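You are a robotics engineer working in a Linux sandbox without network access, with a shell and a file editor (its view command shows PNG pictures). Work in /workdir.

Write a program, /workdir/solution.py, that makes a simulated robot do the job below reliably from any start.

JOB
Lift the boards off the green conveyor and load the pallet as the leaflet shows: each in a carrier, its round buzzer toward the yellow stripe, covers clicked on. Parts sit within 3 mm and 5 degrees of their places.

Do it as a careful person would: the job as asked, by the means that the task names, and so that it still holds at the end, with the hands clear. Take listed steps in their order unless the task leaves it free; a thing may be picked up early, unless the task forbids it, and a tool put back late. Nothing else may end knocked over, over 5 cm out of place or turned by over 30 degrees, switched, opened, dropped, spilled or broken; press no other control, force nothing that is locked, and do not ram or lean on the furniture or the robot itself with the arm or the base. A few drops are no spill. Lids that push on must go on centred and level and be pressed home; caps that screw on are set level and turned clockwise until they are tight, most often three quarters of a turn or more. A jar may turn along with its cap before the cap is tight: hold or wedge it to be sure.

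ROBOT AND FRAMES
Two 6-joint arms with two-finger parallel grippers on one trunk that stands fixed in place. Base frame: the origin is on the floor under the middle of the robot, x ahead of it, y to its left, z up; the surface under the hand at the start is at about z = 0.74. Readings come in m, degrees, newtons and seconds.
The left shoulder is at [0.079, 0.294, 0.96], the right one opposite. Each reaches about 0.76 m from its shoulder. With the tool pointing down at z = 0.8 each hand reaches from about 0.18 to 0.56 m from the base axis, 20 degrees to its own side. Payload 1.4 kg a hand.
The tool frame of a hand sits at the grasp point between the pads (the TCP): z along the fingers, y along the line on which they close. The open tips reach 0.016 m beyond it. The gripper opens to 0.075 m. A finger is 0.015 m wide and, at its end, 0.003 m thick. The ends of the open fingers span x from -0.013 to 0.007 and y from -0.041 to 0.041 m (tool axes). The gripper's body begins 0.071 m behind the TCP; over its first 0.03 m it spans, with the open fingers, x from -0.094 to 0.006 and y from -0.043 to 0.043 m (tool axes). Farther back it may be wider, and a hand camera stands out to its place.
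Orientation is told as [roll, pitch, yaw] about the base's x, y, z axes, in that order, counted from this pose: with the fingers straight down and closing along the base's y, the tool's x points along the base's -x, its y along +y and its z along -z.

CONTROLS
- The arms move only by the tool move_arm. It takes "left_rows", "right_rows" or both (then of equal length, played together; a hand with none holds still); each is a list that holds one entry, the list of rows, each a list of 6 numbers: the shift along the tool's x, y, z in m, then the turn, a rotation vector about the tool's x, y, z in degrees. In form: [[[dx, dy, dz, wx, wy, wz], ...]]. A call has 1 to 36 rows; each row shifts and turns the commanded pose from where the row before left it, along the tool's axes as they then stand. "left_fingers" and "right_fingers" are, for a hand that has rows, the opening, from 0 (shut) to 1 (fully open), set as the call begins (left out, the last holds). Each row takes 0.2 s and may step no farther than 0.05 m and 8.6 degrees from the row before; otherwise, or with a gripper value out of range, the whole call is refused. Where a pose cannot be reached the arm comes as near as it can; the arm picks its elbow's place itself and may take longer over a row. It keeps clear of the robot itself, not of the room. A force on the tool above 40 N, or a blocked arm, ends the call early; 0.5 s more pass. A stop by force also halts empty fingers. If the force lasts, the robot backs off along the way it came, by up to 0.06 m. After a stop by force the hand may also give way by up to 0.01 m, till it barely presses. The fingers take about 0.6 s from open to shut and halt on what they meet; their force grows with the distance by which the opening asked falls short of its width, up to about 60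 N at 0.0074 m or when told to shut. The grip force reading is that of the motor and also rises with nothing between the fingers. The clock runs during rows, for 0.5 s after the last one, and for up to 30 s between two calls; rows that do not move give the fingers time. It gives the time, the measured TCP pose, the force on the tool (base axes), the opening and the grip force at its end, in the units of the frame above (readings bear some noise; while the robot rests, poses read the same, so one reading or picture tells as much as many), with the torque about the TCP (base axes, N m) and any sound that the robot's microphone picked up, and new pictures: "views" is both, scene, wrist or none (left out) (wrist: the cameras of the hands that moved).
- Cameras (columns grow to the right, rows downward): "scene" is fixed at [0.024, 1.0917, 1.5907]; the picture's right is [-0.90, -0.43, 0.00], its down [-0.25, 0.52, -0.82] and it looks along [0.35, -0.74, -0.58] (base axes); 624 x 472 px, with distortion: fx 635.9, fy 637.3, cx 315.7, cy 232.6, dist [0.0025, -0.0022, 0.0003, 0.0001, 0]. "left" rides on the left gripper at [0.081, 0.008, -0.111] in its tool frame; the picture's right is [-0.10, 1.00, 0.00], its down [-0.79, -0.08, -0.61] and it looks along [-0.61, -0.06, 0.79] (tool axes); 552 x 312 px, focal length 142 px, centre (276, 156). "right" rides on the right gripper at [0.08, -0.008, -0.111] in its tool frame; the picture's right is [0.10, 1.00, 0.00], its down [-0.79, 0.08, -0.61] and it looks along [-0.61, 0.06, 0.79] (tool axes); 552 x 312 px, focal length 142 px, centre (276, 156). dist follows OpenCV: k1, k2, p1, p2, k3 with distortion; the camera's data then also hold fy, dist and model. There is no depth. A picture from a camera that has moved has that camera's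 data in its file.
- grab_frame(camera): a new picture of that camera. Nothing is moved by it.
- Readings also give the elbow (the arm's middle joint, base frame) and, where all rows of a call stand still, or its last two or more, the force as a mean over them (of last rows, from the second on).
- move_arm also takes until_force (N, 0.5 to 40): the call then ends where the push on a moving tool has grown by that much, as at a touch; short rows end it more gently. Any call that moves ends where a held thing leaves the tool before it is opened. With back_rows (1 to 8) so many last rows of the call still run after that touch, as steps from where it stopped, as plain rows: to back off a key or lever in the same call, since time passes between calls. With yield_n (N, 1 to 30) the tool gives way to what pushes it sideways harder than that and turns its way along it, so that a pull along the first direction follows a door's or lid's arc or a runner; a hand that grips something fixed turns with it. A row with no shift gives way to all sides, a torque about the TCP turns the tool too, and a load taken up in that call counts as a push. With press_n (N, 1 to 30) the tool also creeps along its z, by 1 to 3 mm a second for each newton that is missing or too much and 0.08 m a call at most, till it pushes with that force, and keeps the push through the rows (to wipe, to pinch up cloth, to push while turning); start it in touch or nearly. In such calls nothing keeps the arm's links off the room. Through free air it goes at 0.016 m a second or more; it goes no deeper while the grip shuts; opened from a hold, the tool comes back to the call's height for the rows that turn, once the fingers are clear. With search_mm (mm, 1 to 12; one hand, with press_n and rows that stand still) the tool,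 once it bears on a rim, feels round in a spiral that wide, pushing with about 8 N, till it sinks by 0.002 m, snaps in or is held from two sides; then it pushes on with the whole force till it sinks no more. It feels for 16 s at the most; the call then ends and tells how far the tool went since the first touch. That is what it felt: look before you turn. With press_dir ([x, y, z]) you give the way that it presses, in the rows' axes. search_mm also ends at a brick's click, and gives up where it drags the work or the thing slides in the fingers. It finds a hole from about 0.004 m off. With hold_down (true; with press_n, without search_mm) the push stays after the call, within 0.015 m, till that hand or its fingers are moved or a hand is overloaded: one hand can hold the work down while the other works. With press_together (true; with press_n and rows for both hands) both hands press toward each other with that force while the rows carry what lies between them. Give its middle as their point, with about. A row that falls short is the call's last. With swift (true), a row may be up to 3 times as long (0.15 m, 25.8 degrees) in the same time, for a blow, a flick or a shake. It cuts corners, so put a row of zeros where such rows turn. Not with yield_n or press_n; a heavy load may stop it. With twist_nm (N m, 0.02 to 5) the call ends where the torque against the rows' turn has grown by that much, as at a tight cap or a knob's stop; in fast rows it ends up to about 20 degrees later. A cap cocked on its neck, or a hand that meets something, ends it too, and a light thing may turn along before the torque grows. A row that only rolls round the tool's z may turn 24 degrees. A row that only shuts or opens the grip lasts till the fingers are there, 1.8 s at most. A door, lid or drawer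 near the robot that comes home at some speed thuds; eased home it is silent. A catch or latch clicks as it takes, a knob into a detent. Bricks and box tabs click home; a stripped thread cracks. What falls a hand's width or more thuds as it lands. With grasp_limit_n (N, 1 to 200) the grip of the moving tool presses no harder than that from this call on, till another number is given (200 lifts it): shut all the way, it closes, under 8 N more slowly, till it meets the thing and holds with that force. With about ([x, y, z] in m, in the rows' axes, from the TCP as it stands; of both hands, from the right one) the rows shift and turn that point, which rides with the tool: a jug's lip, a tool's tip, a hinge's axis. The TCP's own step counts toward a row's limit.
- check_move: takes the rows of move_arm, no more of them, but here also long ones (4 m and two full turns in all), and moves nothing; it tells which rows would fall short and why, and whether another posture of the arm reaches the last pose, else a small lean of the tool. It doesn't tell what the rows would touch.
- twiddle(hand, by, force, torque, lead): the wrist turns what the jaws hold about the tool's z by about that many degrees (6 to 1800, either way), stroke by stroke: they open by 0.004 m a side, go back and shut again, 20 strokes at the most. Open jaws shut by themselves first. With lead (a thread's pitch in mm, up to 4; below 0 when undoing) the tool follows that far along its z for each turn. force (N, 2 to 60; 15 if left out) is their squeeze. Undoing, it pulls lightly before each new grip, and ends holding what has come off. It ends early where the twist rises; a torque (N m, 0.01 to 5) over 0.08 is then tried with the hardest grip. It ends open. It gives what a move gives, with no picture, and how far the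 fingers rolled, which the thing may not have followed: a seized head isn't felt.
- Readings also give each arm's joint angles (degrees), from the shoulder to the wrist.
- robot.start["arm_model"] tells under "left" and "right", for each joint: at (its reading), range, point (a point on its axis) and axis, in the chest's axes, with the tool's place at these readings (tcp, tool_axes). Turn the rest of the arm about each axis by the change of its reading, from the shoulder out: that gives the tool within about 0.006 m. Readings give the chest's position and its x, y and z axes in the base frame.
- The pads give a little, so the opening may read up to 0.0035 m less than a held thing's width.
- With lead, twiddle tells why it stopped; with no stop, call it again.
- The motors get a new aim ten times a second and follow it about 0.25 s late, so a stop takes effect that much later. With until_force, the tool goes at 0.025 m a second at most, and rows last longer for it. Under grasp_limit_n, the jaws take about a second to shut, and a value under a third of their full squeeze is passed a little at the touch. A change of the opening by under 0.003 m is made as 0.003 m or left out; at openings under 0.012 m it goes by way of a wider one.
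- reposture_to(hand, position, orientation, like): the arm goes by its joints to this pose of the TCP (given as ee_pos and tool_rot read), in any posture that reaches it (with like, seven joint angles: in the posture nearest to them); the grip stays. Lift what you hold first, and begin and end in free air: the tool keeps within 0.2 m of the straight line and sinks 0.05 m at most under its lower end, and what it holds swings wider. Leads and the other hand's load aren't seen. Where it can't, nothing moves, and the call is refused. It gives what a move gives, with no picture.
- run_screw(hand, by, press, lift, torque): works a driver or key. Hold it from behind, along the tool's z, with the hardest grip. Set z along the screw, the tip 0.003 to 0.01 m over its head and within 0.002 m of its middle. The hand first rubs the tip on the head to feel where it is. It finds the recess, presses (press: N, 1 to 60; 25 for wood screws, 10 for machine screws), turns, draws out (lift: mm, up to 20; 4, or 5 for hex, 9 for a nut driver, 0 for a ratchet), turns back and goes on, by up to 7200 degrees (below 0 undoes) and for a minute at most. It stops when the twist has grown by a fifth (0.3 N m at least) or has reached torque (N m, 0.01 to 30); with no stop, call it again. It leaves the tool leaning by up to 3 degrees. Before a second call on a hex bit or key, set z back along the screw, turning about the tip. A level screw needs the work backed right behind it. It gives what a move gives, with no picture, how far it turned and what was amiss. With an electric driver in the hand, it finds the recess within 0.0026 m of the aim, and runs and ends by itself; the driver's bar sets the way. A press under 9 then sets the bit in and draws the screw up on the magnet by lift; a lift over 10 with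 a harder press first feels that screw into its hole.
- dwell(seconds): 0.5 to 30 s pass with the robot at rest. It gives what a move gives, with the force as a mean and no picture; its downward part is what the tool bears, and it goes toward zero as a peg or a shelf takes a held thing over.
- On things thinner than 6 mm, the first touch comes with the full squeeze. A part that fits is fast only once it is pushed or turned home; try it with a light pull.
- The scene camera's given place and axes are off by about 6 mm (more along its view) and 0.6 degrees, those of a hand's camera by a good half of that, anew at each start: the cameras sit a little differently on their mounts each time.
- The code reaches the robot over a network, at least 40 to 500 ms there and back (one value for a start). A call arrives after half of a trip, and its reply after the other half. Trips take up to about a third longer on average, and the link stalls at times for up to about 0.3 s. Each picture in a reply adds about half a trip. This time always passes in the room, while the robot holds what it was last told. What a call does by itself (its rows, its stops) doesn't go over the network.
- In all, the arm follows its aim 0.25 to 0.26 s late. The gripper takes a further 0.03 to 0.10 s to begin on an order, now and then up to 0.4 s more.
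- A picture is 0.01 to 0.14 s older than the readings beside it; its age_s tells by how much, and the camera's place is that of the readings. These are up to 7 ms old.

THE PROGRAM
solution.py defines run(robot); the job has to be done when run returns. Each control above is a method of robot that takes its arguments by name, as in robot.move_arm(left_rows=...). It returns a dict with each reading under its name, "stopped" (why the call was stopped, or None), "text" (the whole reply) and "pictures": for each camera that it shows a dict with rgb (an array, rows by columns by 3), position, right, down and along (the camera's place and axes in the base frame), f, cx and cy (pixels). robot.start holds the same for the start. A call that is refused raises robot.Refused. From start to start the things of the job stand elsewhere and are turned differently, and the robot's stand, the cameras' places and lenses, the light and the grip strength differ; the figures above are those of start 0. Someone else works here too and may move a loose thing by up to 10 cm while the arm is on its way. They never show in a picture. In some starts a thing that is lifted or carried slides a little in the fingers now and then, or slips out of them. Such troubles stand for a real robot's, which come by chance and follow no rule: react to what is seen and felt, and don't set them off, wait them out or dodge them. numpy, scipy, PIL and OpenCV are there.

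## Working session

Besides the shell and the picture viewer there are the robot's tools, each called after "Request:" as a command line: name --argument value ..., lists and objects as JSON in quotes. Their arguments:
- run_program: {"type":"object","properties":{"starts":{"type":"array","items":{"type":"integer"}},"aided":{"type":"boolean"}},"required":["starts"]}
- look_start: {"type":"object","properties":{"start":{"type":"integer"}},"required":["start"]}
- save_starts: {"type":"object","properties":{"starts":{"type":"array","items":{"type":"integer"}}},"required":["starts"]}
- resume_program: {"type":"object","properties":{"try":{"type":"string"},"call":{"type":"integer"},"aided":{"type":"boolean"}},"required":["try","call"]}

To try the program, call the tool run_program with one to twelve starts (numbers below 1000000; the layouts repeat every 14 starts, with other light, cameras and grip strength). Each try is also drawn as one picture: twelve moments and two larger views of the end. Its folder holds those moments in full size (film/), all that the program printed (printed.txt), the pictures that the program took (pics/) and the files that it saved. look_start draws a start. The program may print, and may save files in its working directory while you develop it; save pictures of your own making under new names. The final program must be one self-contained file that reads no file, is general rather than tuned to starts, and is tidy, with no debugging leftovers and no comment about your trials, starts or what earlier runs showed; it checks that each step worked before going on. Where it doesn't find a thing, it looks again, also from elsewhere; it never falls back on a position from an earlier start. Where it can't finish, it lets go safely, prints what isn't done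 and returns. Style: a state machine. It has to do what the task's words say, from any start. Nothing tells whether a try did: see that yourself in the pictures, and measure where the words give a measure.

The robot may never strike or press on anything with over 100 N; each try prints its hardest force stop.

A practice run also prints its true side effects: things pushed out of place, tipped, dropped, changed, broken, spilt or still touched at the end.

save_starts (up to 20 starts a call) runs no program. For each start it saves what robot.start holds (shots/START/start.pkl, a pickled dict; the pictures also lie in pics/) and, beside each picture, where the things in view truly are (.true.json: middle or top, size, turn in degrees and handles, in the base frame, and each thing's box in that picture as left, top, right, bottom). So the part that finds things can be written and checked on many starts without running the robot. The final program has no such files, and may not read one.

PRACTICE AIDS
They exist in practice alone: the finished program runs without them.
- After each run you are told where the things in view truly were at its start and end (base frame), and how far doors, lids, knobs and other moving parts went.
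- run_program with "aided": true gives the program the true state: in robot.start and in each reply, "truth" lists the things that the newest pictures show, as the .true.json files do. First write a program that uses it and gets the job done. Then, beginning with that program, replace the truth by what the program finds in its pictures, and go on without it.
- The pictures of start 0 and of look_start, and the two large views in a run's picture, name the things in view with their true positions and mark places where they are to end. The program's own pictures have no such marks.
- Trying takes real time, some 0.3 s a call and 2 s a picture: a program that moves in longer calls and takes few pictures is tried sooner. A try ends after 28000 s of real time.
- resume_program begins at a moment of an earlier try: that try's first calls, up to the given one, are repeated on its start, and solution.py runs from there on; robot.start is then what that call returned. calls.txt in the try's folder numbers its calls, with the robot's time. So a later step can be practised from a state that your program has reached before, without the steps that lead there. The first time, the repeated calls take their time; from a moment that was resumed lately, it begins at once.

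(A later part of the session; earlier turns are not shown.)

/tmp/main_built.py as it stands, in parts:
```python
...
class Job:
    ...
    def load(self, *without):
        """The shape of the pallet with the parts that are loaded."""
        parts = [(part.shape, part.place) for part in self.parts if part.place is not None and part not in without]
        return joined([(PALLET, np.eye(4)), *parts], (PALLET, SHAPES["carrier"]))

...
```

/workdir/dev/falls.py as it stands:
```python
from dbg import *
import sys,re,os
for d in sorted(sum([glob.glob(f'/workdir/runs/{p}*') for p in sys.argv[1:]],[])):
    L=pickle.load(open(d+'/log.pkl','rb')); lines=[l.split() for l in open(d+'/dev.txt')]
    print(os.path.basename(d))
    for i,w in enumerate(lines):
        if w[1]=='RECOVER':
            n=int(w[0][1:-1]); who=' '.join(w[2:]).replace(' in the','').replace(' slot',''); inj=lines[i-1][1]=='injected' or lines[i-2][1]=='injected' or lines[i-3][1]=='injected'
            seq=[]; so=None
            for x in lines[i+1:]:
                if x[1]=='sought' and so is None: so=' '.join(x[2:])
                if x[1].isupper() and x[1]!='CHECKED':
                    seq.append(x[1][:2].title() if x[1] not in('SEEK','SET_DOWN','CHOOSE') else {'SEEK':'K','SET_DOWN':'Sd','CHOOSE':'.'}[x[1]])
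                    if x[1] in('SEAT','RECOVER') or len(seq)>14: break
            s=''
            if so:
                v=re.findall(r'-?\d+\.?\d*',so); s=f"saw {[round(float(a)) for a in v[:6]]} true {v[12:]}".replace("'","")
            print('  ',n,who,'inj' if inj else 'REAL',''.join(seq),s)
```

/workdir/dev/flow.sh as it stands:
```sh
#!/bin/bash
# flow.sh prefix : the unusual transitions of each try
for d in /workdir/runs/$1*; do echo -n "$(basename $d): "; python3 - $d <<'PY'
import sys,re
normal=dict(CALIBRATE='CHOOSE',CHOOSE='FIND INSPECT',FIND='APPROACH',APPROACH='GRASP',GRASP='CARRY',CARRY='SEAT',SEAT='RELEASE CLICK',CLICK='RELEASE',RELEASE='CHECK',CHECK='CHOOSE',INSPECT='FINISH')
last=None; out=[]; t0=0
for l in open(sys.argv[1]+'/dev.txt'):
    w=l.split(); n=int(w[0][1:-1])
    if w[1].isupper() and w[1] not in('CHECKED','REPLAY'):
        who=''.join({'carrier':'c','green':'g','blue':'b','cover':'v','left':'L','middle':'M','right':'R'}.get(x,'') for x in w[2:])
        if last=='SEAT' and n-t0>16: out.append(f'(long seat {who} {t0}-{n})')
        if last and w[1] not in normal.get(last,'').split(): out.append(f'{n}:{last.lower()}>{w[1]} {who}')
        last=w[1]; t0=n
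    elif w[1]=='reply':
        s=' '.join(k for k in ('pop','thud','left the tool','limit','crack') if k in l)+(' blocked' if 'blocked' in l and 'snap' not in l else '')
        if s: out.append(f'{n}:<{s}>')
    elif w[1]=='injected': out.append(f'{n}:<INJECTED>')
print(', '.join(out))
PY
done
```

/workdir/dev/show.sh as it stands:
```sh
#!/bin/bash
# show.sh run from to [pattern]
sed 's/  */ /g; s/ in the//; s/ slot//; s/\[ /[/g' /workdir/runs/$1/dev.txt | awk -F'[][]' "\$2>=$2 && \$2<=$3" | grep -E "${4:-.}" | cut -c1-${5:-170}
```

Request:
run_program --starts '[14,15,17,18,19,20,22,26]' --aided true

```text
start 14: the program ran to its end; ended at 502 s after 280 calls; force stops 0; side effects: none; picture: runs/027_start14/film.png
truly, at the start (base frame, m): board pallet middle [0.449, -0.02, 0.751], turned -91.0 degrees; aluminium board carrier middle [0.562, -0.252, 0.753], turned -84.0 degrees; aluminium board carrier middle [0.431, -0.288, 0.753], turned -82.0 degrees; aluminium board carrier middle [0.392, -0.46, 0.753], turned -100.0 degrees; green controller board middle [0.512, 0.374, 0.805], turned -87.0 degrees; blue controller board middle [0.519, 0.475, 0.805], turned -100.0 degrees; green controller board middle [0.513, 0.293, 0.805], turned -88.0 degrees; transit cover middle [0.594, 0.119, 0.758], turned -98.0 degrees; transit cover middle [0.599, 0.001, 0.758], turned -98.0 degrees; transit cover middle [0.595, -0.144, 0.758], turned -90.0 degrees
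truly, at the end (base frame, m): board pallet middle [0.449, -0.02, 0.751], turned -91.0 degrees; aluminium board carrier middle [0.456, 0.084, 0.766], turned -91.0 degrees; aluminium board carrier middle [0.453, -0.021, 0.766], turned -92.0 degrees; aluminium board carrier middle [0.451, -0.125, 0.766], turned -91.0 degrees; green controller board middle [0.452, -0.124, 0.781], turned -92.0 degrees; blue controller board middle [0.453, -0.022, 0.781], turned -92.0 degrees; green controller board middle [0.456, 0.085, 0.781], turned -92.0 degrees; transit cover middle [0.456, 0.084, 0.79], turned -92.0 degrees; transit cover middle [0.453, -0.021, 0.79], turned -92.0 degrees; transit cover middle [0.451, -0.125, 0.79], turned -91.0 degrees

start 15: the program ran to its end; ended at 645 s after 361 calls; force stops 0; side effects: none; picture: runs/027_start15/film.png
truly, at the start (base frame, m): board pallet middle [0.407, -0.01, 0.751], turned -105.0 degrees; aluminium board carrier middle [0.51, -0.251, 0.753], turned -93.0 degrees; aluminium board carrier middle [0.566, -0.355, 0.753], turned -82.0 degrees; aluminium board carrier middle [0.413, -0.387, 0.753], turned -63.0 degrees; green controller board middle [0.508, 0.367, 0.805], turned -83.0 degrees; blue controller board middle [0.519, 0.47, 0.805], turned -90.0 degrees; green controller board middle [0.513, 0.26, 0.805], turned -93.0 degrees; transit cover middle [0.6, 0.128, 0.758], turned -83.0 degrees; transit cover middle [0.604, 0.02, 0.758], turned -94.0 degrees; transit cover middle [0.602, -0.13, 0.758], turned -111.0 degrees
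truly, at the end (base frame, m): board pallet middle [0.407, -0.01, 0.751], turned -105.0 degrees; aluminium board carrier middle [0.438, 0.09, 0.766], turned -105.0 degrees; aluminium board carrier middle [0.383, -0.111, 0.766], turned -105.0 degrees; aluminium board carrier middle [0.411, -0.01, 0.766], turned -105.0 degrees; green controller board middle [0.383, -0.111, 0.781], turned -105.0 degrees; blue controller board middle [0.411, -0.009, 0.781], turned -105.0 degrees; green controller board middle [0.438, 0.09, 0.781], turned -105.0 degrees; transit cover middle [0.438, 0.09, 0.79], turned -105.0 degrees; transit cover middle [0.411, -0.01, 0.79], turned -106.0 degrees; transit cover middle [0.383, -0.111, 0.79], turned -105.0 degrees

start 17: the program ran to its end; ended at 552 s after 293 calls; force stops 0; side effects: none; picture: runs/027_start17/film.png
truly, at the start (base frame, m): board pallet middle [0.408, 0.0, 0.751], turned -85.0 degrees; aluminium board carrier middle [0.461, -0.255, 0.753], turned -88.0 degrees; aluminium board carrier middle [0.529, -0.347, 0.753], turned -82.0 degrees; aluminium board carrier middle [0.387, -0.392, 0.753], turned -57.0 degrees; green controller board middle [0.523, 0.368, 0.805], turned -85.0 degrees; blue controller board middle [0.522, 0.512, 0.805], turned -97.0 degrees; green controller board middle [0.534, 0.274, 0.805], turned -93.0 degrees; transit cover middle [0.596, 0.157, 0.758], turned -96.0 degrees; transit cover middle [0.612, 0.016, 0.758], turned -66.0 degrees; transit cover middle [0.584, -0.118, 0.758], turned -105.0 degrees
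truly, at the end (base frame, m): board pallet middle [0.408, 0.0, 0.751], turned -85.0 degrees; aluminium board carrier middle [0.413, 0.001, 0.766], turned -85.0 degrees; aluminium board carrier middle [0.422, -0.104, 0.766], turned -85.0 degrees; aluminium board carrier middle [0.403, 0.103, 0.766], turned -85.0 degrees; green controller board middle [0.423, -0.105, 0.781], turned -85.0 degrees; blue controller board middle [0.412, 0.0, 0.781], turned -85.0 degrees; green controller board middle [0.402, 0.104, 0.781], turned -86.0 degrees; transit cover middle [0.403, 0.103, 0.79], turned -85.0 degrees; transit cover middle [0.413, 0.001, 0.79], turned -85.0 degrees; transit cover middle [0.422, -0.104, 0.79], turned -85.0 degrees

start 18: the program ran to its end; ended at 550 s after 302 calls; force stops 0; side effects: none; picture: runs/027_start18/film.png
truly, at the start (base frame, m): board pallet middle [0.413, -0.017, 0.751], turned -93.0 degrees; aluminium board carrier middle [0.535, -0.24, 0.753], turned -94.0 degrees; aluminium board carrier middle [0.541, -0.344, 0.753], turned -91.0 degrees; aluminium board carrier middle [0.433, -0.464, 0.753], turned -94.0 degrees; green controller board middle [0.521, 0.369, 0.805], turned -80.0 degrees; blue controller board middle [0.517, 0.493, 0.805], turned -105.0 degrees; green controller board middle [0.511, 0.28, 0.805], turned -91.0 degrees; transit cover middle [0.59, 0.092, 0.758], turned -80.0 degrees; transit cover middle [0.6, -0.013, 0.758], turned -92.0 degrees; transit cover middle [0.568, -0.113, 0.758], turned -83.0 degrees
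truly, at the end (base frame, m): board pallet middle [0.413, -0.017, 0.751], turned -93.0 degrees; aluminium board carrier middle [0.418, -0.017, 0.766], turned -93.0 degrees; aluminium board carrier middle [0.423, 0.087, 0.766], turned -93.0 degrees; aluminium board carrier middle [0.411, -0.122, 0.766], turned -93.0 degrees; green controller board middle [0.41, -0.122, 0.781], turned -92.0 degrees; blue controller board middle [0.418, -0.018, 0.781], turned -93.0 degrees; green controller board middle [0.423, 0.087, 0.781], turned -93.0 degrees; transit cover middle [0.423, 0.087, 0.79], turned -94.0 degrees; transit cover middle [0.418, -0.017, 0.79], turned -93.0 degrees; transit cover middle [0.411, -0.122, 0.79], turned -93.0 degrees

start 19: the program ran to its end; ended at 544 s after 300 calls; force stops 0; side effects: none; picture: runs/027_start19/film.png
truly, at the start (base frame, m): board pallet middle [0.461, -0.018, 0.751], turned -89.0 degrees; aluminium board carrier middle [0.459, -0.244, 0.753], turned -102.0 degrees; aluminium board carrier middle [0.532, -0.345, 0.753], turned -92.0 degrees; aluminium board carrier middle [0.46, -0.465, 0.753], turned -104.0 degrees; green controller board middle [0.521, 0.364, 0.805], turned -84.0 degrees; blue controller board middle [0.516, 0.486, 0.805], turned -99.0 degrees; green controller board middle [0.512, 0.26, 0.805], turned -90.0 degrees; transit cover middle [0.61, 0.121, 0.758], turned -98.0 degrees; transit cover middle [0.61, 0.012, 0.758], turned -105.0 degrees; transit cover middle [0.609, -0.146, 0.758], turned -95.0 degrees
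truly, at the end (base frame, m): board pallet middle [0.461, -0.018, 0.751], turned -89.0 degrees; aluminium board carrier middle [0.465, -0.017, 0.766], turned -89.0 degrees; aluminium board carrier middle [0.465, 0.087, 0.766], turned -89.0 degrees; aluminium board carrier middle [0.467, -0.122, 0.766], turned -89.0 degrees; green controller board middle [0.467, -0.123, 0.781], turned -89.0 degrees; blue controller board middle [0.466, -0.017, 0.781], turned -89.0 degrees; green controller board middle [0.465, 0.086, 0.781], turned -89.0 degrees; transit cover middle [0.465, 0.087, 0.79], turned -89.0 degrees; transit cover middle [0.465, -0.017, 0.79], turned -89.0 degrees; transit cover middle [0.467, -0.122, 0.79], turned -90.0 degrees

start 20: the program ran to its end; ended at 514 s after 314 calls; force stops 0; side effects: none; picture: runs/027_start20/film.png
truly, at the start (base frame, m): board pallet middle [0.434, 0.032, 0.751], turned -100.0 degrees; aluminium board carrier middle [0.591, -0.227, 0.753], turned -60.0 degrees; aluminium board carrier middle [0.429, -0.233, 0.753], turned -89.0 degrees; aluminium board carrier middle [0.428, -0.343, 0.753], turned -126.0 degrees; green controller board middle [0.51, 0.369, 0.805], turned -81.0 degrees; blue controller board middle [0.512, 0.489, 0.805], turned -96.0 degrees; green controller board middle [0.522, 0.284, 0.805], turned -91.0 degrees; transit cover middle [0.601, 0.092, 0.758], turned -81.0 degrees; transit cover middle [0.608, -0.006, 0.758], turned -89.0 degrees; transit cover middle [0.611, -0.106, 0.758], turned -89.0 degrees
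truly, at the end (base frame, m): board pallet middle [0.434, 0.031, 0.751], turned -100.0 degrees; aluminium board carrier middle [0.421, -0.071, 0.766], turned -100.0 degrees; aluminium board carrier middle [0.456, 0.133, 0.766], turned -100.0 degrees; aluminium board carrier middle [0.439, 0.031, 0.766], turned -100.0 degrees; green controller board middle [0.422, -0.071, 0.781], turned -100.0 degrees; blue controller board middle [0.44, 0.03, 0.781], turned -100.0 degrees; green controller board middle [0.457, 0.133, 0.781], turned -99.0 degrees; transit cover middle [0.456, 0.133, 0.79], turned -99.0 degrees; transit cover middle [0.439, 0.031, 0.79], turned -100.0 degrees; transit cover middle [0.421, -0.071, 0.79], turned -100.0 degrees

start 22: the program ran to its end; ended at 720 s after 406 calls; force stops 0; side effects: none; picture: runs/027_start22/film.png
truly, at the start (base frame, m): board pallet middle [0.43, 0.021, 0.751], turned -105.0 degrees; aluminium board carrier middle [0.485, -0.241, 0.753], turned -90.0 degrees; aluminium board carrier middle [0.52, -0.344, 0.753], turned -104.0 degrees; aluminium board carrier middle [0.482, -0.489, 0.753], turned -119.0 degrees; green controller board middle [0.521, 0.366, 0.805], turned -80.0 degrees; blue controller board middle [0.514, 0.476, 0.805], turned -89.0 degrees; green controller board middle [0.52, 0.275, 0.805], turned -93.0 degrees; transit cover middle [0.61, 0.095, 0.758], turned -90.0 degrees; transit cover middle [0.61, -0.007, 0.758], turned -89.0 degrees; transit cover middle [0.608, -0.114, 0.758], turned -87.0 degrees
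truly, at the end (base frame, m): board pallet middle [0.43, 0.021, 0.751], turned -105.0 degrees; aluminium board carrier middle [0.461, 0.12, 0.766], turned -105.0 degrees; aluminium board carrier middle [0.434, 0.019, 0.766], turned -105.0 degrees; aluminium board carrier middle [0.407, -0.082, 0.766], turned -105.0 degrees; green controller board middle [0.406, -0.082, 0.781], turned -105.0 degrees; blue controller board middle [0.433, 0.02, 0.781], turned -105.0 degrees; green controller board middle [0.461, 0.12, 0.781], turned -105.0 degrees; transit cover middle [0.461, 0.12, 0.79], turned -105.0 degrees; transit cover middle [0.434, 0.019, 0.79], turned -105.0 degrees; transit cover middle [0.407, -0.082, 0.79], turned -105.0 degrees

start 26: the program ran to its end; ended at 441 s after 284 calls; force stops 0; side effects: none; picture: runs/027_start26/film.png
truly, at the start (base frame, m): board pallet middle [0.431, -0.02, 0.751], turned -99.0 degrees; aluminium board carrier middle [0.603, -0.227, 0.753], turned -89.0 degrees; aluminium board carrier middle [0.421, -0.3, 0.753], turned -69.0 degrees; aluminium board carrier middle [0.593, -0.372, 0.753], turned -100.0 degrees; green controller board middle [0.53, 0.369, 0.805], turned -82.0 degrees; blue controller board middle [0.52, 0.465, 0.805], turned -97.0 degrees; green controller board middle [0.508, 0.28, 0.805], turned -91.0 degrees; transit cover middle [0.598, 0.113, 0.758], turned -96.0 degrees; transit cover middle [0.61, -0.017, 0.758], turned -89.0 degrees; transit cover middle [0.597, -0.12, 0.758], turned -89.0 degrees
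truly, at the end (base frame, m): board pallet middle [0.431, -0.02, 0.751], turned -99.0 degrees; aluminium board carrier middle [0.451, 0.082, 0.766], turned -100.0 degrees; aluminium board carrier middle [0.436, -0.02, 0.766], turned -99.0 degrees; aluminium board carrier middle [0.42, -0.123, 0.766], turned -99.0 degrees; green controller board middle [0.421, -0.124, 0.781], turned -99.0 degrees; blue controller board middle [0.436, -0.019, 0.781], turned -99.0 degrees; green controller board middle [0.451, 0.081, 0.781], turned -100.0 degrees; transit cover middle [0.451, 0.082, 0.79], turned -99.0 degrees; transit cover middle [0.436, -0.02, 0.79], turned -99.0 degrees; transit cover middle [0.42, -0.123, 0.79], turned -99.0 degrees
```

```bash
cd /workdir; dev/flow.sh 027; python3 dev/falls.py 027; cat runs/027*/printed.txt
```

```text
027_start14: 47:choose>HAND_ON cL, 47:hand_on>FIND cL, 79:approach>APPROACH cR, 123:check>APPROACH gR, 132:grasp>DRAG gR, 135:drag>RELEASE gR
027_start15: 41:choose>HAND_ON cL, 41:hand_on>APPROACH cL, 137:check>APPROACH gR, 144:grasp>DRAG gR, 147:drag>RELEASE gR, 151:check>APPROACH gR, 157:grasp>DRAG gR, 160:drag>RELEASE gR, 169:approach>APPROACH bM, 194:check>APPROACH bM, 203:grasp>DRAG bM, 206:drag>RELEASE bM, 215:approach>CLEAR gL, 221:clear>APPROACH gL, 248:check>APPROACH gL, 254:grasp>DRAG gL, 257:drag>RELEASE gL, (long seat vL 302-326)
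027_start17: 30:<left the tool>, 30:carry>RECOVER cM, 32:recover>SEEK cM, 34:seek>APPROACH cM, 42:<left the tool>, 42:carry>RECOVER cM, 44:recover>SEEK cM, 46:seek>APPROACH cM, 66:choose>HAND_ON cL, 66:hand_on>FIND cL, 161:check>APPROACH bM, 169:grasp>DRAG bM, 172:drag>RELEASE bM
027_start18: 45:choose>HAND_ON cL, 45:hand_on>FIND cL, 121:check>APPROACH gR, 132:grasp>APPROACH gR, 140:grasp>DRAG gR, 143:drag>RELEASE gR, 213:< blocked>, 217:check>APPROACH vM
027_start19: 41:choose>HAND_ON cL, 41:hand_on>FIND cL, 115:check>APPROACH gR, 124:grasp>APPROACH gR, 135:grasp>DRAG gR, 138:drag>RELEASE gR, 170:approach>CLEAR gL, 176:clear>APPROACH gL, (long seat vL 234-258)
027_start20: 41:choose>HAND_ON cL, 41:hand_on>APPROACH cL, 135:check>APPROACH gR, 143:grasp>DRAG gR, 146:drag>RELEASE gR, 174:check>APPROACH bM, 180:grasp>DRAG bM, 183:drag>RELEASE bM, 208:check>APPROACH gL, 214:grasp>DRAG gL, 217:drag>RELEASE gL
027_start22: 29:<left the tool>, 29:carry>RECOVER cM, 31:recover>SEEK cM, 33:seek>APPROACH cM, 43:grasp>SEEK cM, 45:seek>APPROACH cM, 66:choose>HAND_ON cL, 66:hand_on>APPROACH cL, 77:<left the tool>, 77:carry>RECOVER cL, 79:recover>SEEK cL, 81:seek>APPROACH cL, 83:approach>APPROACH cL, 85:approach>APPROACH cL, 111:approach>APPROACH cM, (long seat vM 243-267), 267:seat>SET_DOWN vM, 273:set_down>CHOOSE vM, 273:choose>APPROACH vM, (long seat vM 283-307), 307:seat>SET_DOWN vM, 314:set_down>CHOOSE vM, 314:choose>APPROACH vM
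027_start26: 43:choose>HAND_ON cL, 43:hand_on>FIND cL, 144:check>APPROACH bM, 153:grasp>DRAG bM, 156:drag>RELEASE bM, 165:approach>APPROACH gL, (long seat vM 200-218)
027_start14
027_start15
027_start17
   30 carrier middle REAL KApGrCaRe saw [461, -256, 739, -2, -1, 1] true [0.74, 0.766]
   42 carrier middle REAL KApGrCaSe saw [426, -92, 763, 0, 1, 5] true [0, 0.762, 0.788]
027_start18
027_start19
027_start20
027_start22
   29 carrier middle REAL KApGrKApGrCaSe saw [470, -156, 740, 1, -3, 10] true [0.74, 0.79]
   77 carrier left REAL KApApApGrCaSe saw [434, 135, 756, 20, -23, -103] true [10, 0.753, 0.794]
027_start26
```

```bash
cd /workdir; dev/show.sh 027_start22 232 345 'sought|plan|miss|CHECKED|reply|[A-Z]{4}|opening|pressed| to ' 150 | cut -c1-150
```

```text
[232] opening 0.0129
[232] CARRY cover middle
[235] miss [35.75 -5.27 82.04 1.46 -6.33 -1.89] [3.9 -0.6 4.8] ([0.464, 0.006, 0.872], -16.0, 6, [0.847, 0.896])
[237] miss [26.38 -3.13 85.15 1.02 -5.43 -1.99] [0.8 -5.5 6.1] ([0.455, 0.011, 0.875], -17.0, 5, [0.852, 0.898])
[240] miss [-12.14 1.23 97.5 -0.44 1.01 0.7 ] [0.2 -0.2 -2.4] ([0.423, 0.025, 0.887], -14.0, 1, [0.867, 0.906])
[243] miss [0.66 -1.55 151.07 0.33 1.13 -0.06] [-0.2 1.3 -1.2] ([0.435, 0.019, 0.941], -15.0, 1, [0.922, 0.96])
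[243] SEAT cover middle
[244] to 19.2 [-4.75 1.02 -2.93 0.15 0.64 0.24] [0.78 -0.25 1.22 -0.97 1.41 0.57]
[245] miss [-0.68 0.28 18.09 -0.04 -0.07 0.45] [0.3 -0.2 -0.1] ([0.433, 0.02, 0.808], -15.0, 1, [0.789, 0.826])
[246] to 11.2 [3.21 -0.07 4.84 0.31 -0.99 -0.48] [0.43 0.32 1.2 -0.75 0.29 0.51]
[247] miss [1.74 1.38 16.34 0.34 -1.02 0.03] [-2.1 -0.7 2.3] ([0.435, 0.02, 0.806], -15.0, 1, [0.787, 0.824])
[248] to 16.2 [2.51 0.97 1.17 0.31 -0.14 -0.57] [0.06 -0.15 -0.23 0.88 -0.63 0.17]
[249] miss [2.3 1.29 17.31 0.37 -0.22 -0.45] [-1.9 -3. 0.8] ([0.436, 0.02, 0.807], -16.0, 0, [0.788, 0.825])
[250] to 11.2 [2.29 2.21 4.37 0.2 -0.95 0.03] [0.47 0.19 1.61 -0.7 -1.34 -0.63]
[251] miss [4.6 1.11 16.1 0.14 -0.82 -0.22] [-0.6 -0.8 4.6] ([0.438, 0.019, 0.806], -15.0, 0, [0.787, 0.824])
[252] to 16.2 [1.39 0.56 1.36 0.25 -0.65 -0.1 ] [0.53 -2.52 1.09 1.73 -1.41 -0.17]
[253] miss [2.66 0.5 16.56 0.25 -0.49 0.08] [1.6 2.1 0.1] ([0.436, 0.019, 0.806], -15.0, 0, [0.788, 0.824])
[254] to 11.2 [0.99 0.13 4.07 0.17 -0.42 -0.07] [0.56 0.59 0.38 1.31 -1.49 0.4 ]
[255] miss [2.6 0.53 16.49 0.25 -0.48 0.15] [-2.5 -1.5 3. ] ([0.436, 0.019, 0.806], -15.0, 0, [0.788, 0.824])
[256] to 16.2 [1.17 2.09 0.53 0.24 -0.1 -0.01] [0.96 0.14 -0.08 1.37 -1.33 0.4 ]
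[257] miss [1.69 1.28 16.9 0.24 -0.33 0.04] [-2.3 -3.3 0.4] ([0.435, 0.02, 0.806], -15.0, 0, [0.788, 0.825])
[258] to 11.2 [2.81 1.67 4.96 0.23 -0.57 -0.09] [0.99 0.47 1.92 -0.98 -1.73 0.51]
[259] miss [1.51 1.51 16.73 0.18 -0.54 -0.1 ] [-0.4 -1.6 4.6] ([0.435, 0.02, 0.806], -15.0, 0, [0.788, 0.824])
[260] to 16.2 [2.37 0.68 0.43 0.19 -0.56 -0.23] [0.61 -0.99 1.64 1.79 -2.01 0.13]
[261] miss [1.4 1.54 16.45 0.19 -0.52 -0.13] [0.7 0.5 3.3] ([0.435, 0.021, 0.806], -15.0, 0, [0.788, 0.824])
[262] to 11.2 [4.32 0.75 3.51 0.2 -1.18 -0.18] [0.2 0.62 1.55 -0.1 -2.76 -0.09]
[263] miss [3.75 1.16 15.45 0.04 -1.3 -0.26] [-1.9 -1.2 6.1] ([0.437, 0.02, 0.805], -15.0, 1, [0.786, 0.824])
[264] to 16.2 [1.48 1.23 1.97 0.53 -0.13 -0.2 ] [0.12 -2.48 0.24 1.91 -2.04 -0.01]
[265] miss [1.38 1.27 17.32 0.64 -0.25 0.26] [0.8 1.7 0.9] ([0.435, 0.02, 0.807], -15.0, 1, [0.788, 0.825])
[266] to 11.2 [0.47 1.89 4.69 0.06 -0.36 0.03] [0.56 0.74 0.43 1.14 -0.11 0.42]
[267] miss [1.57 1.54 17.05 0.18 -0.27 -0. ] [-2.8 -1.6 4.3] ([0.435, 0.021, 0.806], -15.0, 0, [0.788, 0.825])
[267] SET_DOWN cover middle
[273] CHOOSE cover middle
[273] APPROACH cover middle
[274] plan left -40 116 [613.3 -4.36 740.28 0.23 -0.03 1.4 ] ([0.611, -0.007, 0.758], 1.0, 0, [0.74, 0.776])
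[276] GRASP cover middle
[280] opening 0.0129
[280] CARRY cover middle
[283] miss [-4.94 7.49 50.8 0.29 -0.01 -0.47] [2.1 -1.8 -0.8] ([0.43, 0.028, 0.84], -15.0, 0, [0.822, 0.859])
[283] SEAT cover middle
[284] to 19.2 [-0.6 1.92 -1.86 0.47 0.3 0. ] [0.36 1.19 0.69 -1.05 0.69 0.77]
[285] miss [-0.72 1.9 17.89 0.52 0.62 0.2 ] [0.8 0.6 1.2] ([0.433, 0.021, 0.808], -15.0, 1, [0.789, 0.826])
[286] to 11.2 [5.17 -1.36 4.48 -0.35 -0.94 0.28] [0.38 1.45 1.1 -0.55 -0.73 0.56]
[287] miss [5.05 -1.03 15.81 -0.4 -1.36 0.21] [0.2 0.4 2.4] ([0.438, 0.018, 0.806], -15.0, 1, [0.786, 0.825])
[288] to 16.2 [3.68 -0.11 1.97 -0.13 -0.74 0.18] [0.45 -1.47 -0.63 1.18 -0.79 0.58]
[289] miss [2.37 -0.17 16.37 0.01 -0.82 0.37] [0.7 0.7 -1.3] ([0.435, 0.019, 0.806], -15.0, 1, [0.787, 0.824])
[290] to 11.2 [2.26 1.56 3.9 0.11 -0.46 0.34] [0.15 1.79 -0.22 0.64 -1.06 -0.28]
[291] miss [1.9 -0.18 16.23 0.05 -0.41 0.33] [-2.2 1.7 2.5] ([0.435, 0.019, 0.806], -15.0, 0, [0.788, 0.824])
[292] to 16.2 [1.75 0.86 0.67 0.14 -0.38 0.14] [-0.28 1.43 -0.68 1.08 -1.17 -0.44]
[293] miss [2.1 -0.06 16.27 0.1 -0.36 0.05] [-2.5 1.8 3.4] ([0.435, 0.019, 0.806], -15.0, 0, [0.788, 0.824])
[294] to 11.2 [4.89 -1.97 4.81 -0.25 -1.1 -0.08] [-0.36 1.86 0.85 0.02 -1.24 -0.06]
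[295] miss [5.89 -2.04 16.02 -0.37 -1.21 -0.27] [-0.4 -0.3 2.7] ([0.438, 0.017, 0.806], -15.0, 1, [0.786, 0.825])
[296] to 16.2 [2.32 -2.17 1.96 -0.45 -0.55 -0.19] [0.11 -1.27 0.91 1.61 -0.33 0.68]
[297] miss [0.82 -0.83 16.47 -0.52 -0.41 0.22] [2.8 -1.8 -0.4] ([0.434, 0.019, 0.806], -15.0, 1, [0.788, 0.825])
[298] to 11.2 [4.37 -1.3 3.2 0.12 -1.21 0.1 ] [0.18 1.84 0.95 0.75 -0.11 -0.33]
[299] miss [3.57 -0.78 15.49 -0.11 -1.29 0.11] [-1.4 0.5 4.4] ([0.436, 0.018, 0.805], -15.0, 1, [0.786, 0.824])
[300] to 16.2 [3.32 -0.63 1.53 -0.25 -0.51 -0.06] [-0.04 -0.62 -0.47 1.92 -1.12 0.29]
[301] miss [1.74 -1.39 16.24 0.01 -0.61 0.04] [0.8 0.9 -0.4] ([0.434, 0.018, 0.806], -15.0, 0, [0.787, 0.824])
[302] to 11.2 [2.36 -0.28 3.33 0.02 -0.5 0.1 ] [-0.39 2.05 1.04 0.34 -1.44 0.1 ]
[303] miss [2.18 -1.67 16.13 -0.05 -0.62 0. ] [-1.4 0.8 5. ] ([0.435, 0.018, 0.806], -15.0, 1, [0.787, 0.824])
[304] to 16.2 [3.36 -1.06 1.91 -0.36 -0.63 -0.04] [-0.27 -0.9 0.61 2.35 -1.2 0.03]
[305] miss [2.17 -1.58 16.59 -0.36 -0.56 -0.06] [0.8 -1.9 0.3] ([0.435, 0.018, 0.806], -15.0, 1, [0.788, 0.825])
[306] to 11.2 [2.46 -1.01 3.96 -0.22 -0.47 -0.07] [-0.28 2.27 1.25 0.99 -0.61 0.06]
[307] miss [2.33 -1.5 16.39 -0.33 -0.52 -0.03] [-2.7 2.1 4.8] ([0.435, 0.018, 0.806], -15.0, 1, [0.787, 0.825])
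[307] SET_DOWN cover middle
[314] CHOOSE cover middle
[314] APPROACH cover middle
[314] plan left -40 115 [618.18 -6.92 740.45 0.01 -0.1 2.35] ([0.612, -0.007, 0.758], 2.0, 0, [0.74, 0.776])
[316] GRASP cover middle
[322] opening 0.0129
[322] CARRY cover middle
[325] miss [1.63 1.8 55.29 -0.68 -0.5 0.18] [2.7 -1.5 -0.4] ([0.435, 0.022, 0.845], -15.0, 1, [0.826, 0.864])
[325] SEAT cover middle
[326] to 19.2 [-1.71 1.01 -3.62 0.26 0.57 -0.09] [0.41 1.16 0.61 -1.17 0.79 -0.25]
[327] miss [-1.93 1.42 16.59 0.39 0.65 0.3 ] [0.2 -0.1 0.5] ([0.432, 0.021, 0.806], -15.0, 0, [0.788, 0.825])
[328] to 11.2 [1.91 -0.51 0.09 0.06 -0.41 -0.11] [0.25 1.19 0.62 -0.53 -0.84 -0.27]
[329] miss [1.63 0.3 11.16 0.08 -0.46 0.08] [0. 0. 1.3] ([0.435, 0.019, 0.801], -15.0, 1, [0.782, 0.82])
[330] to 9.7 [0.98 0.39 0.62 0.09 -0.23 -0.01] [0.22 1.29 0.01 0.93 -0.89 0.29]
[331] miss [0.77 0.11 10.18 0.13 -0.65 -0.02] [0.3 1. 1.1] ([0.434, 0.019, 0.8], -15.0, 0, [0.781, 0.818])
[332] to 6.2 [-0.37 2.32 -0.11 0.14 0.14 0.16] [-0.02 1.39 -1.08 0.68 -0.85 0.71]
[333] miss [-2.48 -0.19 5.87 0.09 0.08 -0.27] [-1.1 1.4 0.8] ([0.432, 0.02, 0.795], -15.0, 0, [0.777, 0.814])
[334] to -2.5 [1.13 -0.2 4.66 -0.02 -0.22 0.06] [-0.31 1.84 -0.66 -1.41 -0.73 0.62]
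[335] miss [0.55 -0.45 1.92 -0.19 -0.49 -0.13] [-3.3 2.4 4. ] ([0.434, 0.019, 0.791], -15.0, 0, [0.773, 0.81])
[335] CLICK cover middle
[336] reply STOP heard: snap ; stopped in row 12 (left hand): the arm was blocked; the commanded pose is now the measured one
[336] pressed 24 [-1.6 0.3 3.4] ['snap'] [0. 0. 0. 0. 0. 0.]
[337] RELEASE cover middle
[339] CHECK cover middle
[340] CHECKED cover middle [0.08 -0.65 0.37 -0.11 -0.29 -0.31] 1.57 ['snap'] ([0.434, 0.019, 0.79], -15.0, 0, [0.772, 0.808])
[340] CHOOSE cover middle
[340] FIND cover left
[342] APPROACH cover left
[342] plan left -28 110 [617.67 98.11 739.41 -0.02 0.07 0.09] ([0.61, 0.095, 0.758], 0.0, 0, [0.74, 0.776])
[344] GRASP cover left
```

```bash
cd /workdir; dev/show.sh 027_start18 196 245 'plan|miss|CHECKED|reply|[A-Z]{4}|pressed' 170; dev/show.sh 027_start22 77 92 'sought|plan|reply|[A-Z]{4}|above' 170
```

```text
[196] plan right -32 105 [599.89 -15.37 739.67 -0.03 -0.09 -2.53] ([0.6, -0.013, 0.758], -2.0, 0, [0.74, 0.776])
[198] GRASP cover middle
[202] CARRY cover middle
[205] miss [10.63 9.17 63.8 1.53 -0.1 0.35] [2.7 2.6 -1.3] ([0.427, -0.011, 0.853], -3.0, 2, [0.833, 0.873])
[205] SEAT cover middle
[207] miss [-7.66 -10.72 15.32 -1.02 0.28 -0.22] [-1.3 -0.9 9.1] ([0.409, -0.028, 0.806], -4.0, 1, [0.786, 0.825])
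[209] miss [-1.68 -3.56 5.22 -0.82 -0.33 0.06] [-1.8 -4.5 0.8] ([0.416, -0.021, 0.795], -3.0, 1, [0.776, 0.814])
[211] miss [-1.14 -2.65 4.28 -1.11 -0.17 -0.12] [-2.6 -3.9 5.7] ([0.417, -0.02, 0.794], -3.0, 1, [0.775, 0.813])
[211] CLICK cover middle
[212] pressed 24 [-0.1 -1.5 23.7] [] [-0.05 7.94 4.58 8.93 -5.83 0.18]
[213] reply STOP stopped in row 11 (right hand): the arm was blocked; the commanded pose is now the measured one
[213] pressed 32 [-1.3 -2.1 8.4] [] [0. 0. 0. 0. 0. 0.]
[214] RELEASE cover middle
[216] CHECK cover middle
[217] CHECKED cover middle [-1.51 -3.33 1.68 2.78 -0.56 -0.09] 1.52 [] ([0.417, -0.022, 0.792], -3.0, 3, [0.772, 0.811])
[217] APPROACH cover middle
[217] plan right -6 72 [419.26 -17.47 774.73 2.8 -0.56 -3.26] ([0.417, -0.022, 0.792], -3.0, 3, [0.772, 0.811])
[219] GRASP cover middle
[225] CARRY cover middle
[228] miss [-0.97 -2.4 40.8 -1.08 1.98 -0.24] [-2.2 -1.5 -0.8] ([0.417, -0.02, 0.831], -4.0, 2, [0.811, 0.851])
[228] SEAT cover middle
[230] miss [-3.78 -3.1 8.21 -0.82 0.84 0.19] [2.6 2.6 -0.5] ([0.414, -0.02, 0.798], -3.0, 1, [0.779, 0.818])
[232] miss [-2.36 -1.53 7.13 -0.48 0.54 0.2 ] [2.6 2.7 1.3] ([0.416, -0.019, 0.797], -3.0, 1, [0.779, 0.816])
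[234] miss [-2.15 -1.32 6.64 -0.12 0.32 0.1 ] [0. -0.5 3.8] ([0.416, -0.019, 0.797], -3.0, 1, [0.778, 0.816])
[236] miss [-2.1 -1.2 6.52 -0.17 0.07 0.12] [-1. -0.9 6.2] ([0.416, -0.019, 0.797], -3.0, 1, [0.778, 0.815])
[238] miss [-0.31 0.66 1.22 -0.12 0.04 -0.09] [-3. -1.9 2. ] ([0.418, -0.017, 0.791], -3.0, 1, [0.773, 0.81])
[240] miss [-0.36 0.69 0.92 -0.15 0.09 -0.03] [1.1 1.6 8. ] ([0.418, -0.017, 0.791], -3.0, 0, [0.773, 0.81])
[240] CLICK cover middle
[241] reply heard: snap
[241] pressed 24 [0.4 0.8 28.1] ['snap'] [-0.49 7.01 3.6 -1.77 2.79 0.31]
[242] RELEASE cover middle
[244] CHECK cover middle
[245] CHECKED cover middle [-0.4 0.15 0.05 -1.23 -0.89 0.23] 1.64 ['snap'] ([0.418, -0.017, 0.79], -3.0, 0, [0.772, 0.808])
[245] CHOOSE cover middle
[245] FIND cover left
[77] reply STOP stopped in row 4 (left hand): the held thing left the tool; the commanded pose is now the measured one
[77] RECOVER carrier left
[79] SEEK carrier left
[81] sought [434.27 134.96 755.65 19.66 -22.59 -102.8 ] [1.43, 1.28] ([0.431, 0.039, 0.774], -18.0, 10, [0.753, 0.794])
[81] APPROACH carrier left
[81] plan left -6 84 [434.27 134.96 755.65 19.66 -22.59 -102.8 ] ([0.431, 0.039, 0.774], -18.0, 10, [0.753, 0.794])
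[83] sought [420.29 36.59 784.13 22.77 4.83 -82.14] [1.44] ([0.431, 0.039, 0.774], -18.0, 10, [0.753, 0.794])
[83] APPROACH carrier left
[83] plan left -6 84 [420.29 36.59 784.13 22.77 4.83 -82.14] ([0.431, 0.039, 0.774], -18.0, 10, [0.753, 0.794])
[85] sought [434.08 38.59 762.83 8.56 -1.56 -17.67] [1.73, 1.73] ([0.431, 0.039, 0.774], -18.0, 10, [0.753, 0.794])
[85] APPROACH carrier left
[85] plan left -6 83 [434.08 38.59 762.83 8.56 -1.56 -17.67] ([0.431, 0.039, 0.774], -18.0, 10, [0.753, 0.794])
[87] GRASP carrier left
[89] above [1.46 -0.23 27.79 -0.98 -1.09 -0.01]
[91] CARRY carrier left
```

```bash
cd /workdir; dev/show.sh 027_start22 222 236 'plan|reply|[A-Z]{4}|down' 170;  python3 dev/t45.py 027_start22 left 230 252;  python3 dev/t45.py 027_start22 left 283 290; python3 dev/t45.py 027_start22 left 323 336; cat dev/t45.py; python3 - <<'E'
import pickle
log=pickle.load(open('/workdir/runs/027_start22/log.pkl','rb')); print(log[0][2]['arm_model']['left']['range']); print(log[234][2]['text'])
E
```

```text
[222] CHECK green board left
[223] CHECKED green board left [-0.62 -0.75 -1.06 -0.13 -0.07 0.01] 1.49 [] ([0.459, 0.119, 0.781], -15.0, 0, [0.775, 0.788])
[223] CHOOSE green board left
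[223] FIND cover middle
[225] APPROACH cover middle
[226] plan right -40 88 [616.77 -8.31 740.08 0.02 -0.05 2.25] ([0.61, -0.007, 0.758], 1.0, 0, [0.74, 0.776])
[228] GRASP cover middle
[231] down [-0.16 0.76 1.56 0.34 0.17 0.16]
[232] CARRY cover middle
time_s: 476.8
left_ee_pos: [0.2959, 0.3313, 0.9525]
left_tool_rot: [-1.1, -2.4, 0.8]
left_force: [1.3, -0.7, -0.2]
left_moment: [-0.04, -0.01, 0.03]
left_gripper_width: 0.0357
left_grasp_force: 0.1
left_joint angles: [-7.4, 0.4, 0.0, 110.1, 67.3, 88.6, -6.6]
left_elbow: [0.082, 0.3031, 1.224]
right_ee_pos: [0.4308, 0.017, 0.8244]
right_tool_rot: [-0.3, -38.3, -15.4]
right_force: [1.6, 2.1, 0.1]
right_moment: [-0.05, -0.1, -0.04]
right_gripper_width: 0.0129
right_grasp_force: 54.4
right_joint angles: [47.8, 42.6, 0.0, 85.1, 33.0, 123.7, 57.3]
right_elbow: [0.1939, -0.1531, 1.154]
right joints allow a turn about the tool's z of: [60.0, -180.0]
chest position: [-0.0, -0.0001, 0.9598]
chest axes: [[1.0, 0.0, 0.0], [0.0, 1.0, 0.0], [0.0, 0.0, 1.0]]
284 8 [0.4222, 0.0171, 0.8321] [-2.9, -40.7, -12.6] [41.6, 27.2, 0.0, 113.0, 1.7, 105.7, 22.4] [0.8, 0.6, 1.2] 532.5
286 7 [0.426, 0.0137, 0.8294] [-4.2, -42.2, -11.6] [41.6, 27.7, 0.0, 113.9, -1.5, 105.7, 22.7] [0.2, 0.4, 2.4] 535.1
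288 6 [0.4247, 0.0146, 0.8314] [-3.9, -41.6, -11.8] [41.6, 27.4, 0.0, 113.5, -0.2, 105.6, 22.7] [0.7, 0.7, -1.3] 537.7
290 6 [0.4246, 0.0162, 0.8299] [-3.8, -41.3, -11.9] [41.4, 27.6, 0.0, 113.5, 0.0, 105.5, 22.6] [-2.2, 1.7, 2.5] 540.1
time_s: 540.1
left_ee_pos: [0.4246, 0.0162, 0.8299]
left_tool_rot: [-3.8, -41.3, -11.9]
left_force: [-2.2, 1.7, 2.5]
left_moment: [-0.01, -0.11, 0.02]
left_gripper_width: 0.0129
left_grasp_force: 54.7
left_joint angles: [41.4, 27.6, 0.0, 113.5, 0.0, 105.5, 22.6]
left_elbow: [0.1671, 0.2061, 1.1938]
right_ee_pos: [0.293, -0.3258, 0.9499]
right_tool_rot: [1.9, 2.1, -0.8]
right_force: [2.2, -0.6, 0.5]
right_moment: [-0.01, -0.02, -0.03]
right_gripper_width: 0.0361
right_grasp_force: 0.0
right_joint angles: [-6.5, 3.9, 0.0, 107.8, 70.6, 88.3, -5.7]
right_elbow: [0.098, -0.3041, 1.2229]
left joints allow a turn about the tool's z of: [140.0, -90.0]
chest position: [-0.0, -0.0001, 0.9598]
chest axes: [[1.0, 0.0, 0.0001], [0.0, 1.0, 0.0], [-0.0001, 0.0, 1.0]]
323 10 [0.6026, -0.0071, 0.8654] [-3.2, -40.5, 4.7] [33.0, 66.9, 0.0, 33.2, 44.2, 110.7, 29.8] [-4.1, 2.4, -0.3] 586.7
324 10 [0.4231, 0.0182, 0.8711] [-4.3, -41.5, -11.4] [41.2, 22.0, 0.0, 111.0, 7.7, 105.3, 22.7] [2.7, -1.5, -0.4] 589.4
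326 8 [0.4199, 0.0177, 0.831] [-3.1, -40.5, -12.4] [41.7, 27.0, 0.0, 113.6, 1.5, 105.7, 22.8] [0.2, -0.1, 0.5] 592.2
328 6 [0.4221, 0.0154, 0.8253] [-3.6, -41.6, -12.4] [41.8, 27.8, 0.0, 114.5, -1.6, 105.7, 22.4] [0.0, 0.0, 1.3] 594.6
330 2 [0.4211, 0.0158, 0.8241] [-3.6, -41.4, -12.5] [41.8, 27.9, 0.0, 114.7, -1.6, 105.5, 22.4] [0.3, 1.0, 1.1] 596.2
332 5 [0.4208, 0.0177, 0.8198] [-3.6, -40.6, -12.3] [41.5, 28.5, 0.0, 114.5, -1.3, 105.1, 22.5] [-1.1, 1.4, 0.8] 598.5
334 8 [0.4234, 0.0168, 0.8157] [-3.9, -40.9, -11.8] [41.3, 29.4, 0.0, 114.5, -2.4, 105.1, 22.7] [-3.3, 2.4, 4.0] 601.3
336 12 [0.4216, 0.0163, 0.8141] [-3.8, -40.7, -12.2] [41.5, 29.5, 0.0, 114.6, -2.5, 105.1, 22.6] [-1.6, 0.3, 3.4] 605.4
time_s: 605.4
left_ee_pos: [0.4216, 0.0163, 0.8141]
left_tool_rot: [-3.8, -40.7, -12.2]
left_force: [-1.6, 0.3, 3.4]
left_mean force: [-0.14, -1.44, 23.38]
left_moment: [0.19, 0.01, 0.06]
left_gripper_width: 0.0129
left_grasp_force: 54.8
left_joint angles: [41.5, 29.5, 0.0, 114.6, -2.5, 105.1, 22.6]
left_elbow: [0.1721, 0.2009, 1.1901]
right_ee_pos: [0.2919, -0.3262, 0.9504]
right_tool_rot: [1.9, 2.1, -0.8]
right_force: [0.2, 0.1, -0.6]
right_mean force: [1.05, -0.17, 0.2]
right_moment: [-0.05, -0.02, -0.01]
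right_gripper_width: 0.0361
right_grasp_force: 0.0
right_joint angles: [-6.6, 3.6, 0.0, 108.0, 70.6, 88.3, -5.8]
right_elbow: [0.0962, -0.3042, 1.223]
left joints allow a turn about the tool's z of: [140.0, -90.0]
chest position: [-0.0001, -0.0001, 0.9598]
chest axes: [[1.0, 0.0001, 0.0001], [-0.0001, 1.0, 0.0], [-0.0001, 0.0, 1.0]]
heard: snap
stops so far: 1
stopped in row 12 (left hand): the arm was blocked; the commanded pose is now the measured one
from dbg import *
import sys
L=pickle.load(open(f'/workdir/runs/{sys.argv[1]}/log.pkl','rb')); side=sys.argv[2]
for i in range(int(sys.argv[3]),int(sys.argv[4])+1):
    n,k,r=L[i]
    if n=='move_arm' and side+'_rows' in k: print(i,len(k[side+'_rows'][0]),r[side+'_ee_pos'],r[side+'_tool_rot'],r[side+'_joint angles'],r[side+'_force'],r['time_s'])
print(L[int(sys.argv[4])][2]['text'])
[[-148.0, 173.0], [-88.0, 118.0], [0.0, 0.0], [2.0, 175.0], [-88.0, 88.0], [2.0, 178.0], [-118.0, 118.0]]
time_s: 450.4
left_ee_pos: [0.2967, 0.3313, 0.9528]
left_tool_rot: [-1.1, -2.5, 0.7]
left_force: [1.7, -0.2, 0.0]
left_mean force: [1.37, 0.06, 0.11]
left_moment: [-0.01, -0.01, 0.0]
left_gripper_width: 0.0357
left_grasp_force: 0.0
left_joint angles: [-7.3, 0.5, 0.0, 109.9, 67.2, 88.6, -6.5]
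left_elbow: [0.082, 0.3031, 1.224]
right_ee_pos: [0.4551, 0.0065, 0.8868]
right_tool_rot: [1.7, -43.9, -17.5]
right_force: [3.9, -0.6, 4.8]
right_mean force: [4.39, -0.7, 5.89]
right_moment: [-0.01, 0.14, 0.13]
right_gripper_width: 0.0129
right_grasp_force: 55.5
right_joint angles: [46.2, 37.0, 0.0, 82.1, 36.1, 127.5, 54.5]
right_elbow: [0.184, -0.171, 1.171]
right joints allow a turn about the tool's z of: [60.0, -180.0]
chest position: [-0.0, -0.0002, 0.9598]
chest axes: [[1.0, 0.0, 0.0], [0.0, 1.0, 0.0001], [0.0, -0.0001, 1.0]]
```

```bash
cd /workdir; cat > dev/t59.py <<'E'
import glob,re,sys,numpy as np,cv2
np.set_printoptions(precision=1,suppress=True,linewidth=200)
def arrs(l): return [np.array(x.split(),float) for x in re.findall(r'\[([-\d. e+]+)\]',l.split(' ',1)[1])]
rows=[]
for f in sorted(glob.glob('/workdir/runs/02[1-9]*/dev.txt')+glob.glob('/workdir/runs/03*/dev.txt')):
    state=None; prev=None; h=None
    for l in open(f):
        w=l.split()
        if w[1].isupper() and w[1]!='CHECKED': state=(w[1],w[2] if len(w)>2 else ''); who=' '.join(w[2:])
        elif w[1]=='plan': side,tilt=w[2],w[3]
        elif w[1]=='to': h=float(w[2]); to=arrs(l)
        elif w[1]=='miss':
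            a=arrs(l)
            if state==('SEAT','cover') and h is not None and prev is not None: rows.append((f.split('/')[-2],w[0],side,tilt,h,prev,a[0],a[1],to[0],to[1]))
            prev=a[0]; h=None
import pickle; pickle.dump(rows,open('/tmp/seatrows.pkl','wb'))
for r in rows:
    if 14<r[6][2]<19 and r[4]<13 and 'start22' not in r[0]: print(r[0],r[1],r[2],r[3],r[4],r[5][:3],r[6],r[7])
ok=[r for r in rows if r[5][2]>15.5 and r[6][2]<14]
print(len(ok)); print(np.array(sorted([[*r[5][:3],*r[6][:3]] for r in ok],key=lambda a:-min(a[0],a[3])))[:16])
E
python3 dev/t59.py
```

```text
021_start5 [271] left -42 11.8 [-0.7  3.5 13.3] [ 4.9 -2.9 15.3 -0.7 -0.6  0.1] [-1.2  0.7  0.2]
024_start0 [338] right -6 11.2 [-4.2  1.6 20.4] [-6.7  5.5 16.2  0.5  4.4 -0.3] [-4.3 -0.8  4.3]
024_start0 [342] right -6 12.2 [-3.9  2.1 13.7] [-1.1 -1.4 15.1  0.2  2.3 -0.2] [3.4 1.4 0.9]
024_start0 [344] right -6 11.2 [-1.1 -1.4 15.1] [-1.8 -1.6 16.4  0.1 -0.   0. ] [3.  0.3 1.7]
024_start0 [348] right -6 11.2 [-1.7 -1.7 15.7] [-8.9 -2.1 16.6 -0.2  0.1  0. ] [ 2.6 -0.1  2.4]
024_start0 [352] right -6 11.2 [-8.3 -1.9 15.1] [-8.3 -1.8 15.7 -0.4  0.6  0.2] [0.6 1.1 2.9]
024_start0 [356] right -6 11.2 [-7.8 -3.1 19.2] [-6.8 -3.2 18.9 -0.4  1.5 -0. ] [-4.1 -1.9  4.3]
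83
[[  8.5  -0.7 158.8  14.4  -0.7  11.8]
 [  8.3 -11.2  51.7   5.1  -8.6   8.8]
 [  2.6  -1.2  19.    6.5  -5.4   9.2]
 [  0.8   1.9  20.3   0.8   0.6  11.6]
 [  0.6   2.2  15.6   1.8   1.4  12.5]
 [  0.8  -0.7  21.1   0.6  -0.4  11.3]
 [  8.5   2.2  20.7   0.4  -0.6  11.5]
 [  0.4   0.2  18.7   0.3  -0.1  11.9]
 [  1.7   2.   22.3   0.2  -0.1   7.7]
 [  0.2  -0.8  18.7   1.2   2.    8.8]
 [  3.7  -3.   18.1   0.1  -1.3  12.6]
 [  1.3  -0.2  20.4   0.   -0.7   9.5]
 [ -0.   -0.3  22.5   0.5  -0.6  12.4]
 [  0.7  -1.2  17.6  -0.1  -1.4  10. ]
 [  0.5   1.7  15.9  -0.2   1.2  11.8]
 [ -0.2  -1.4  18.1  -0.3  -1.3  11. ]]
```

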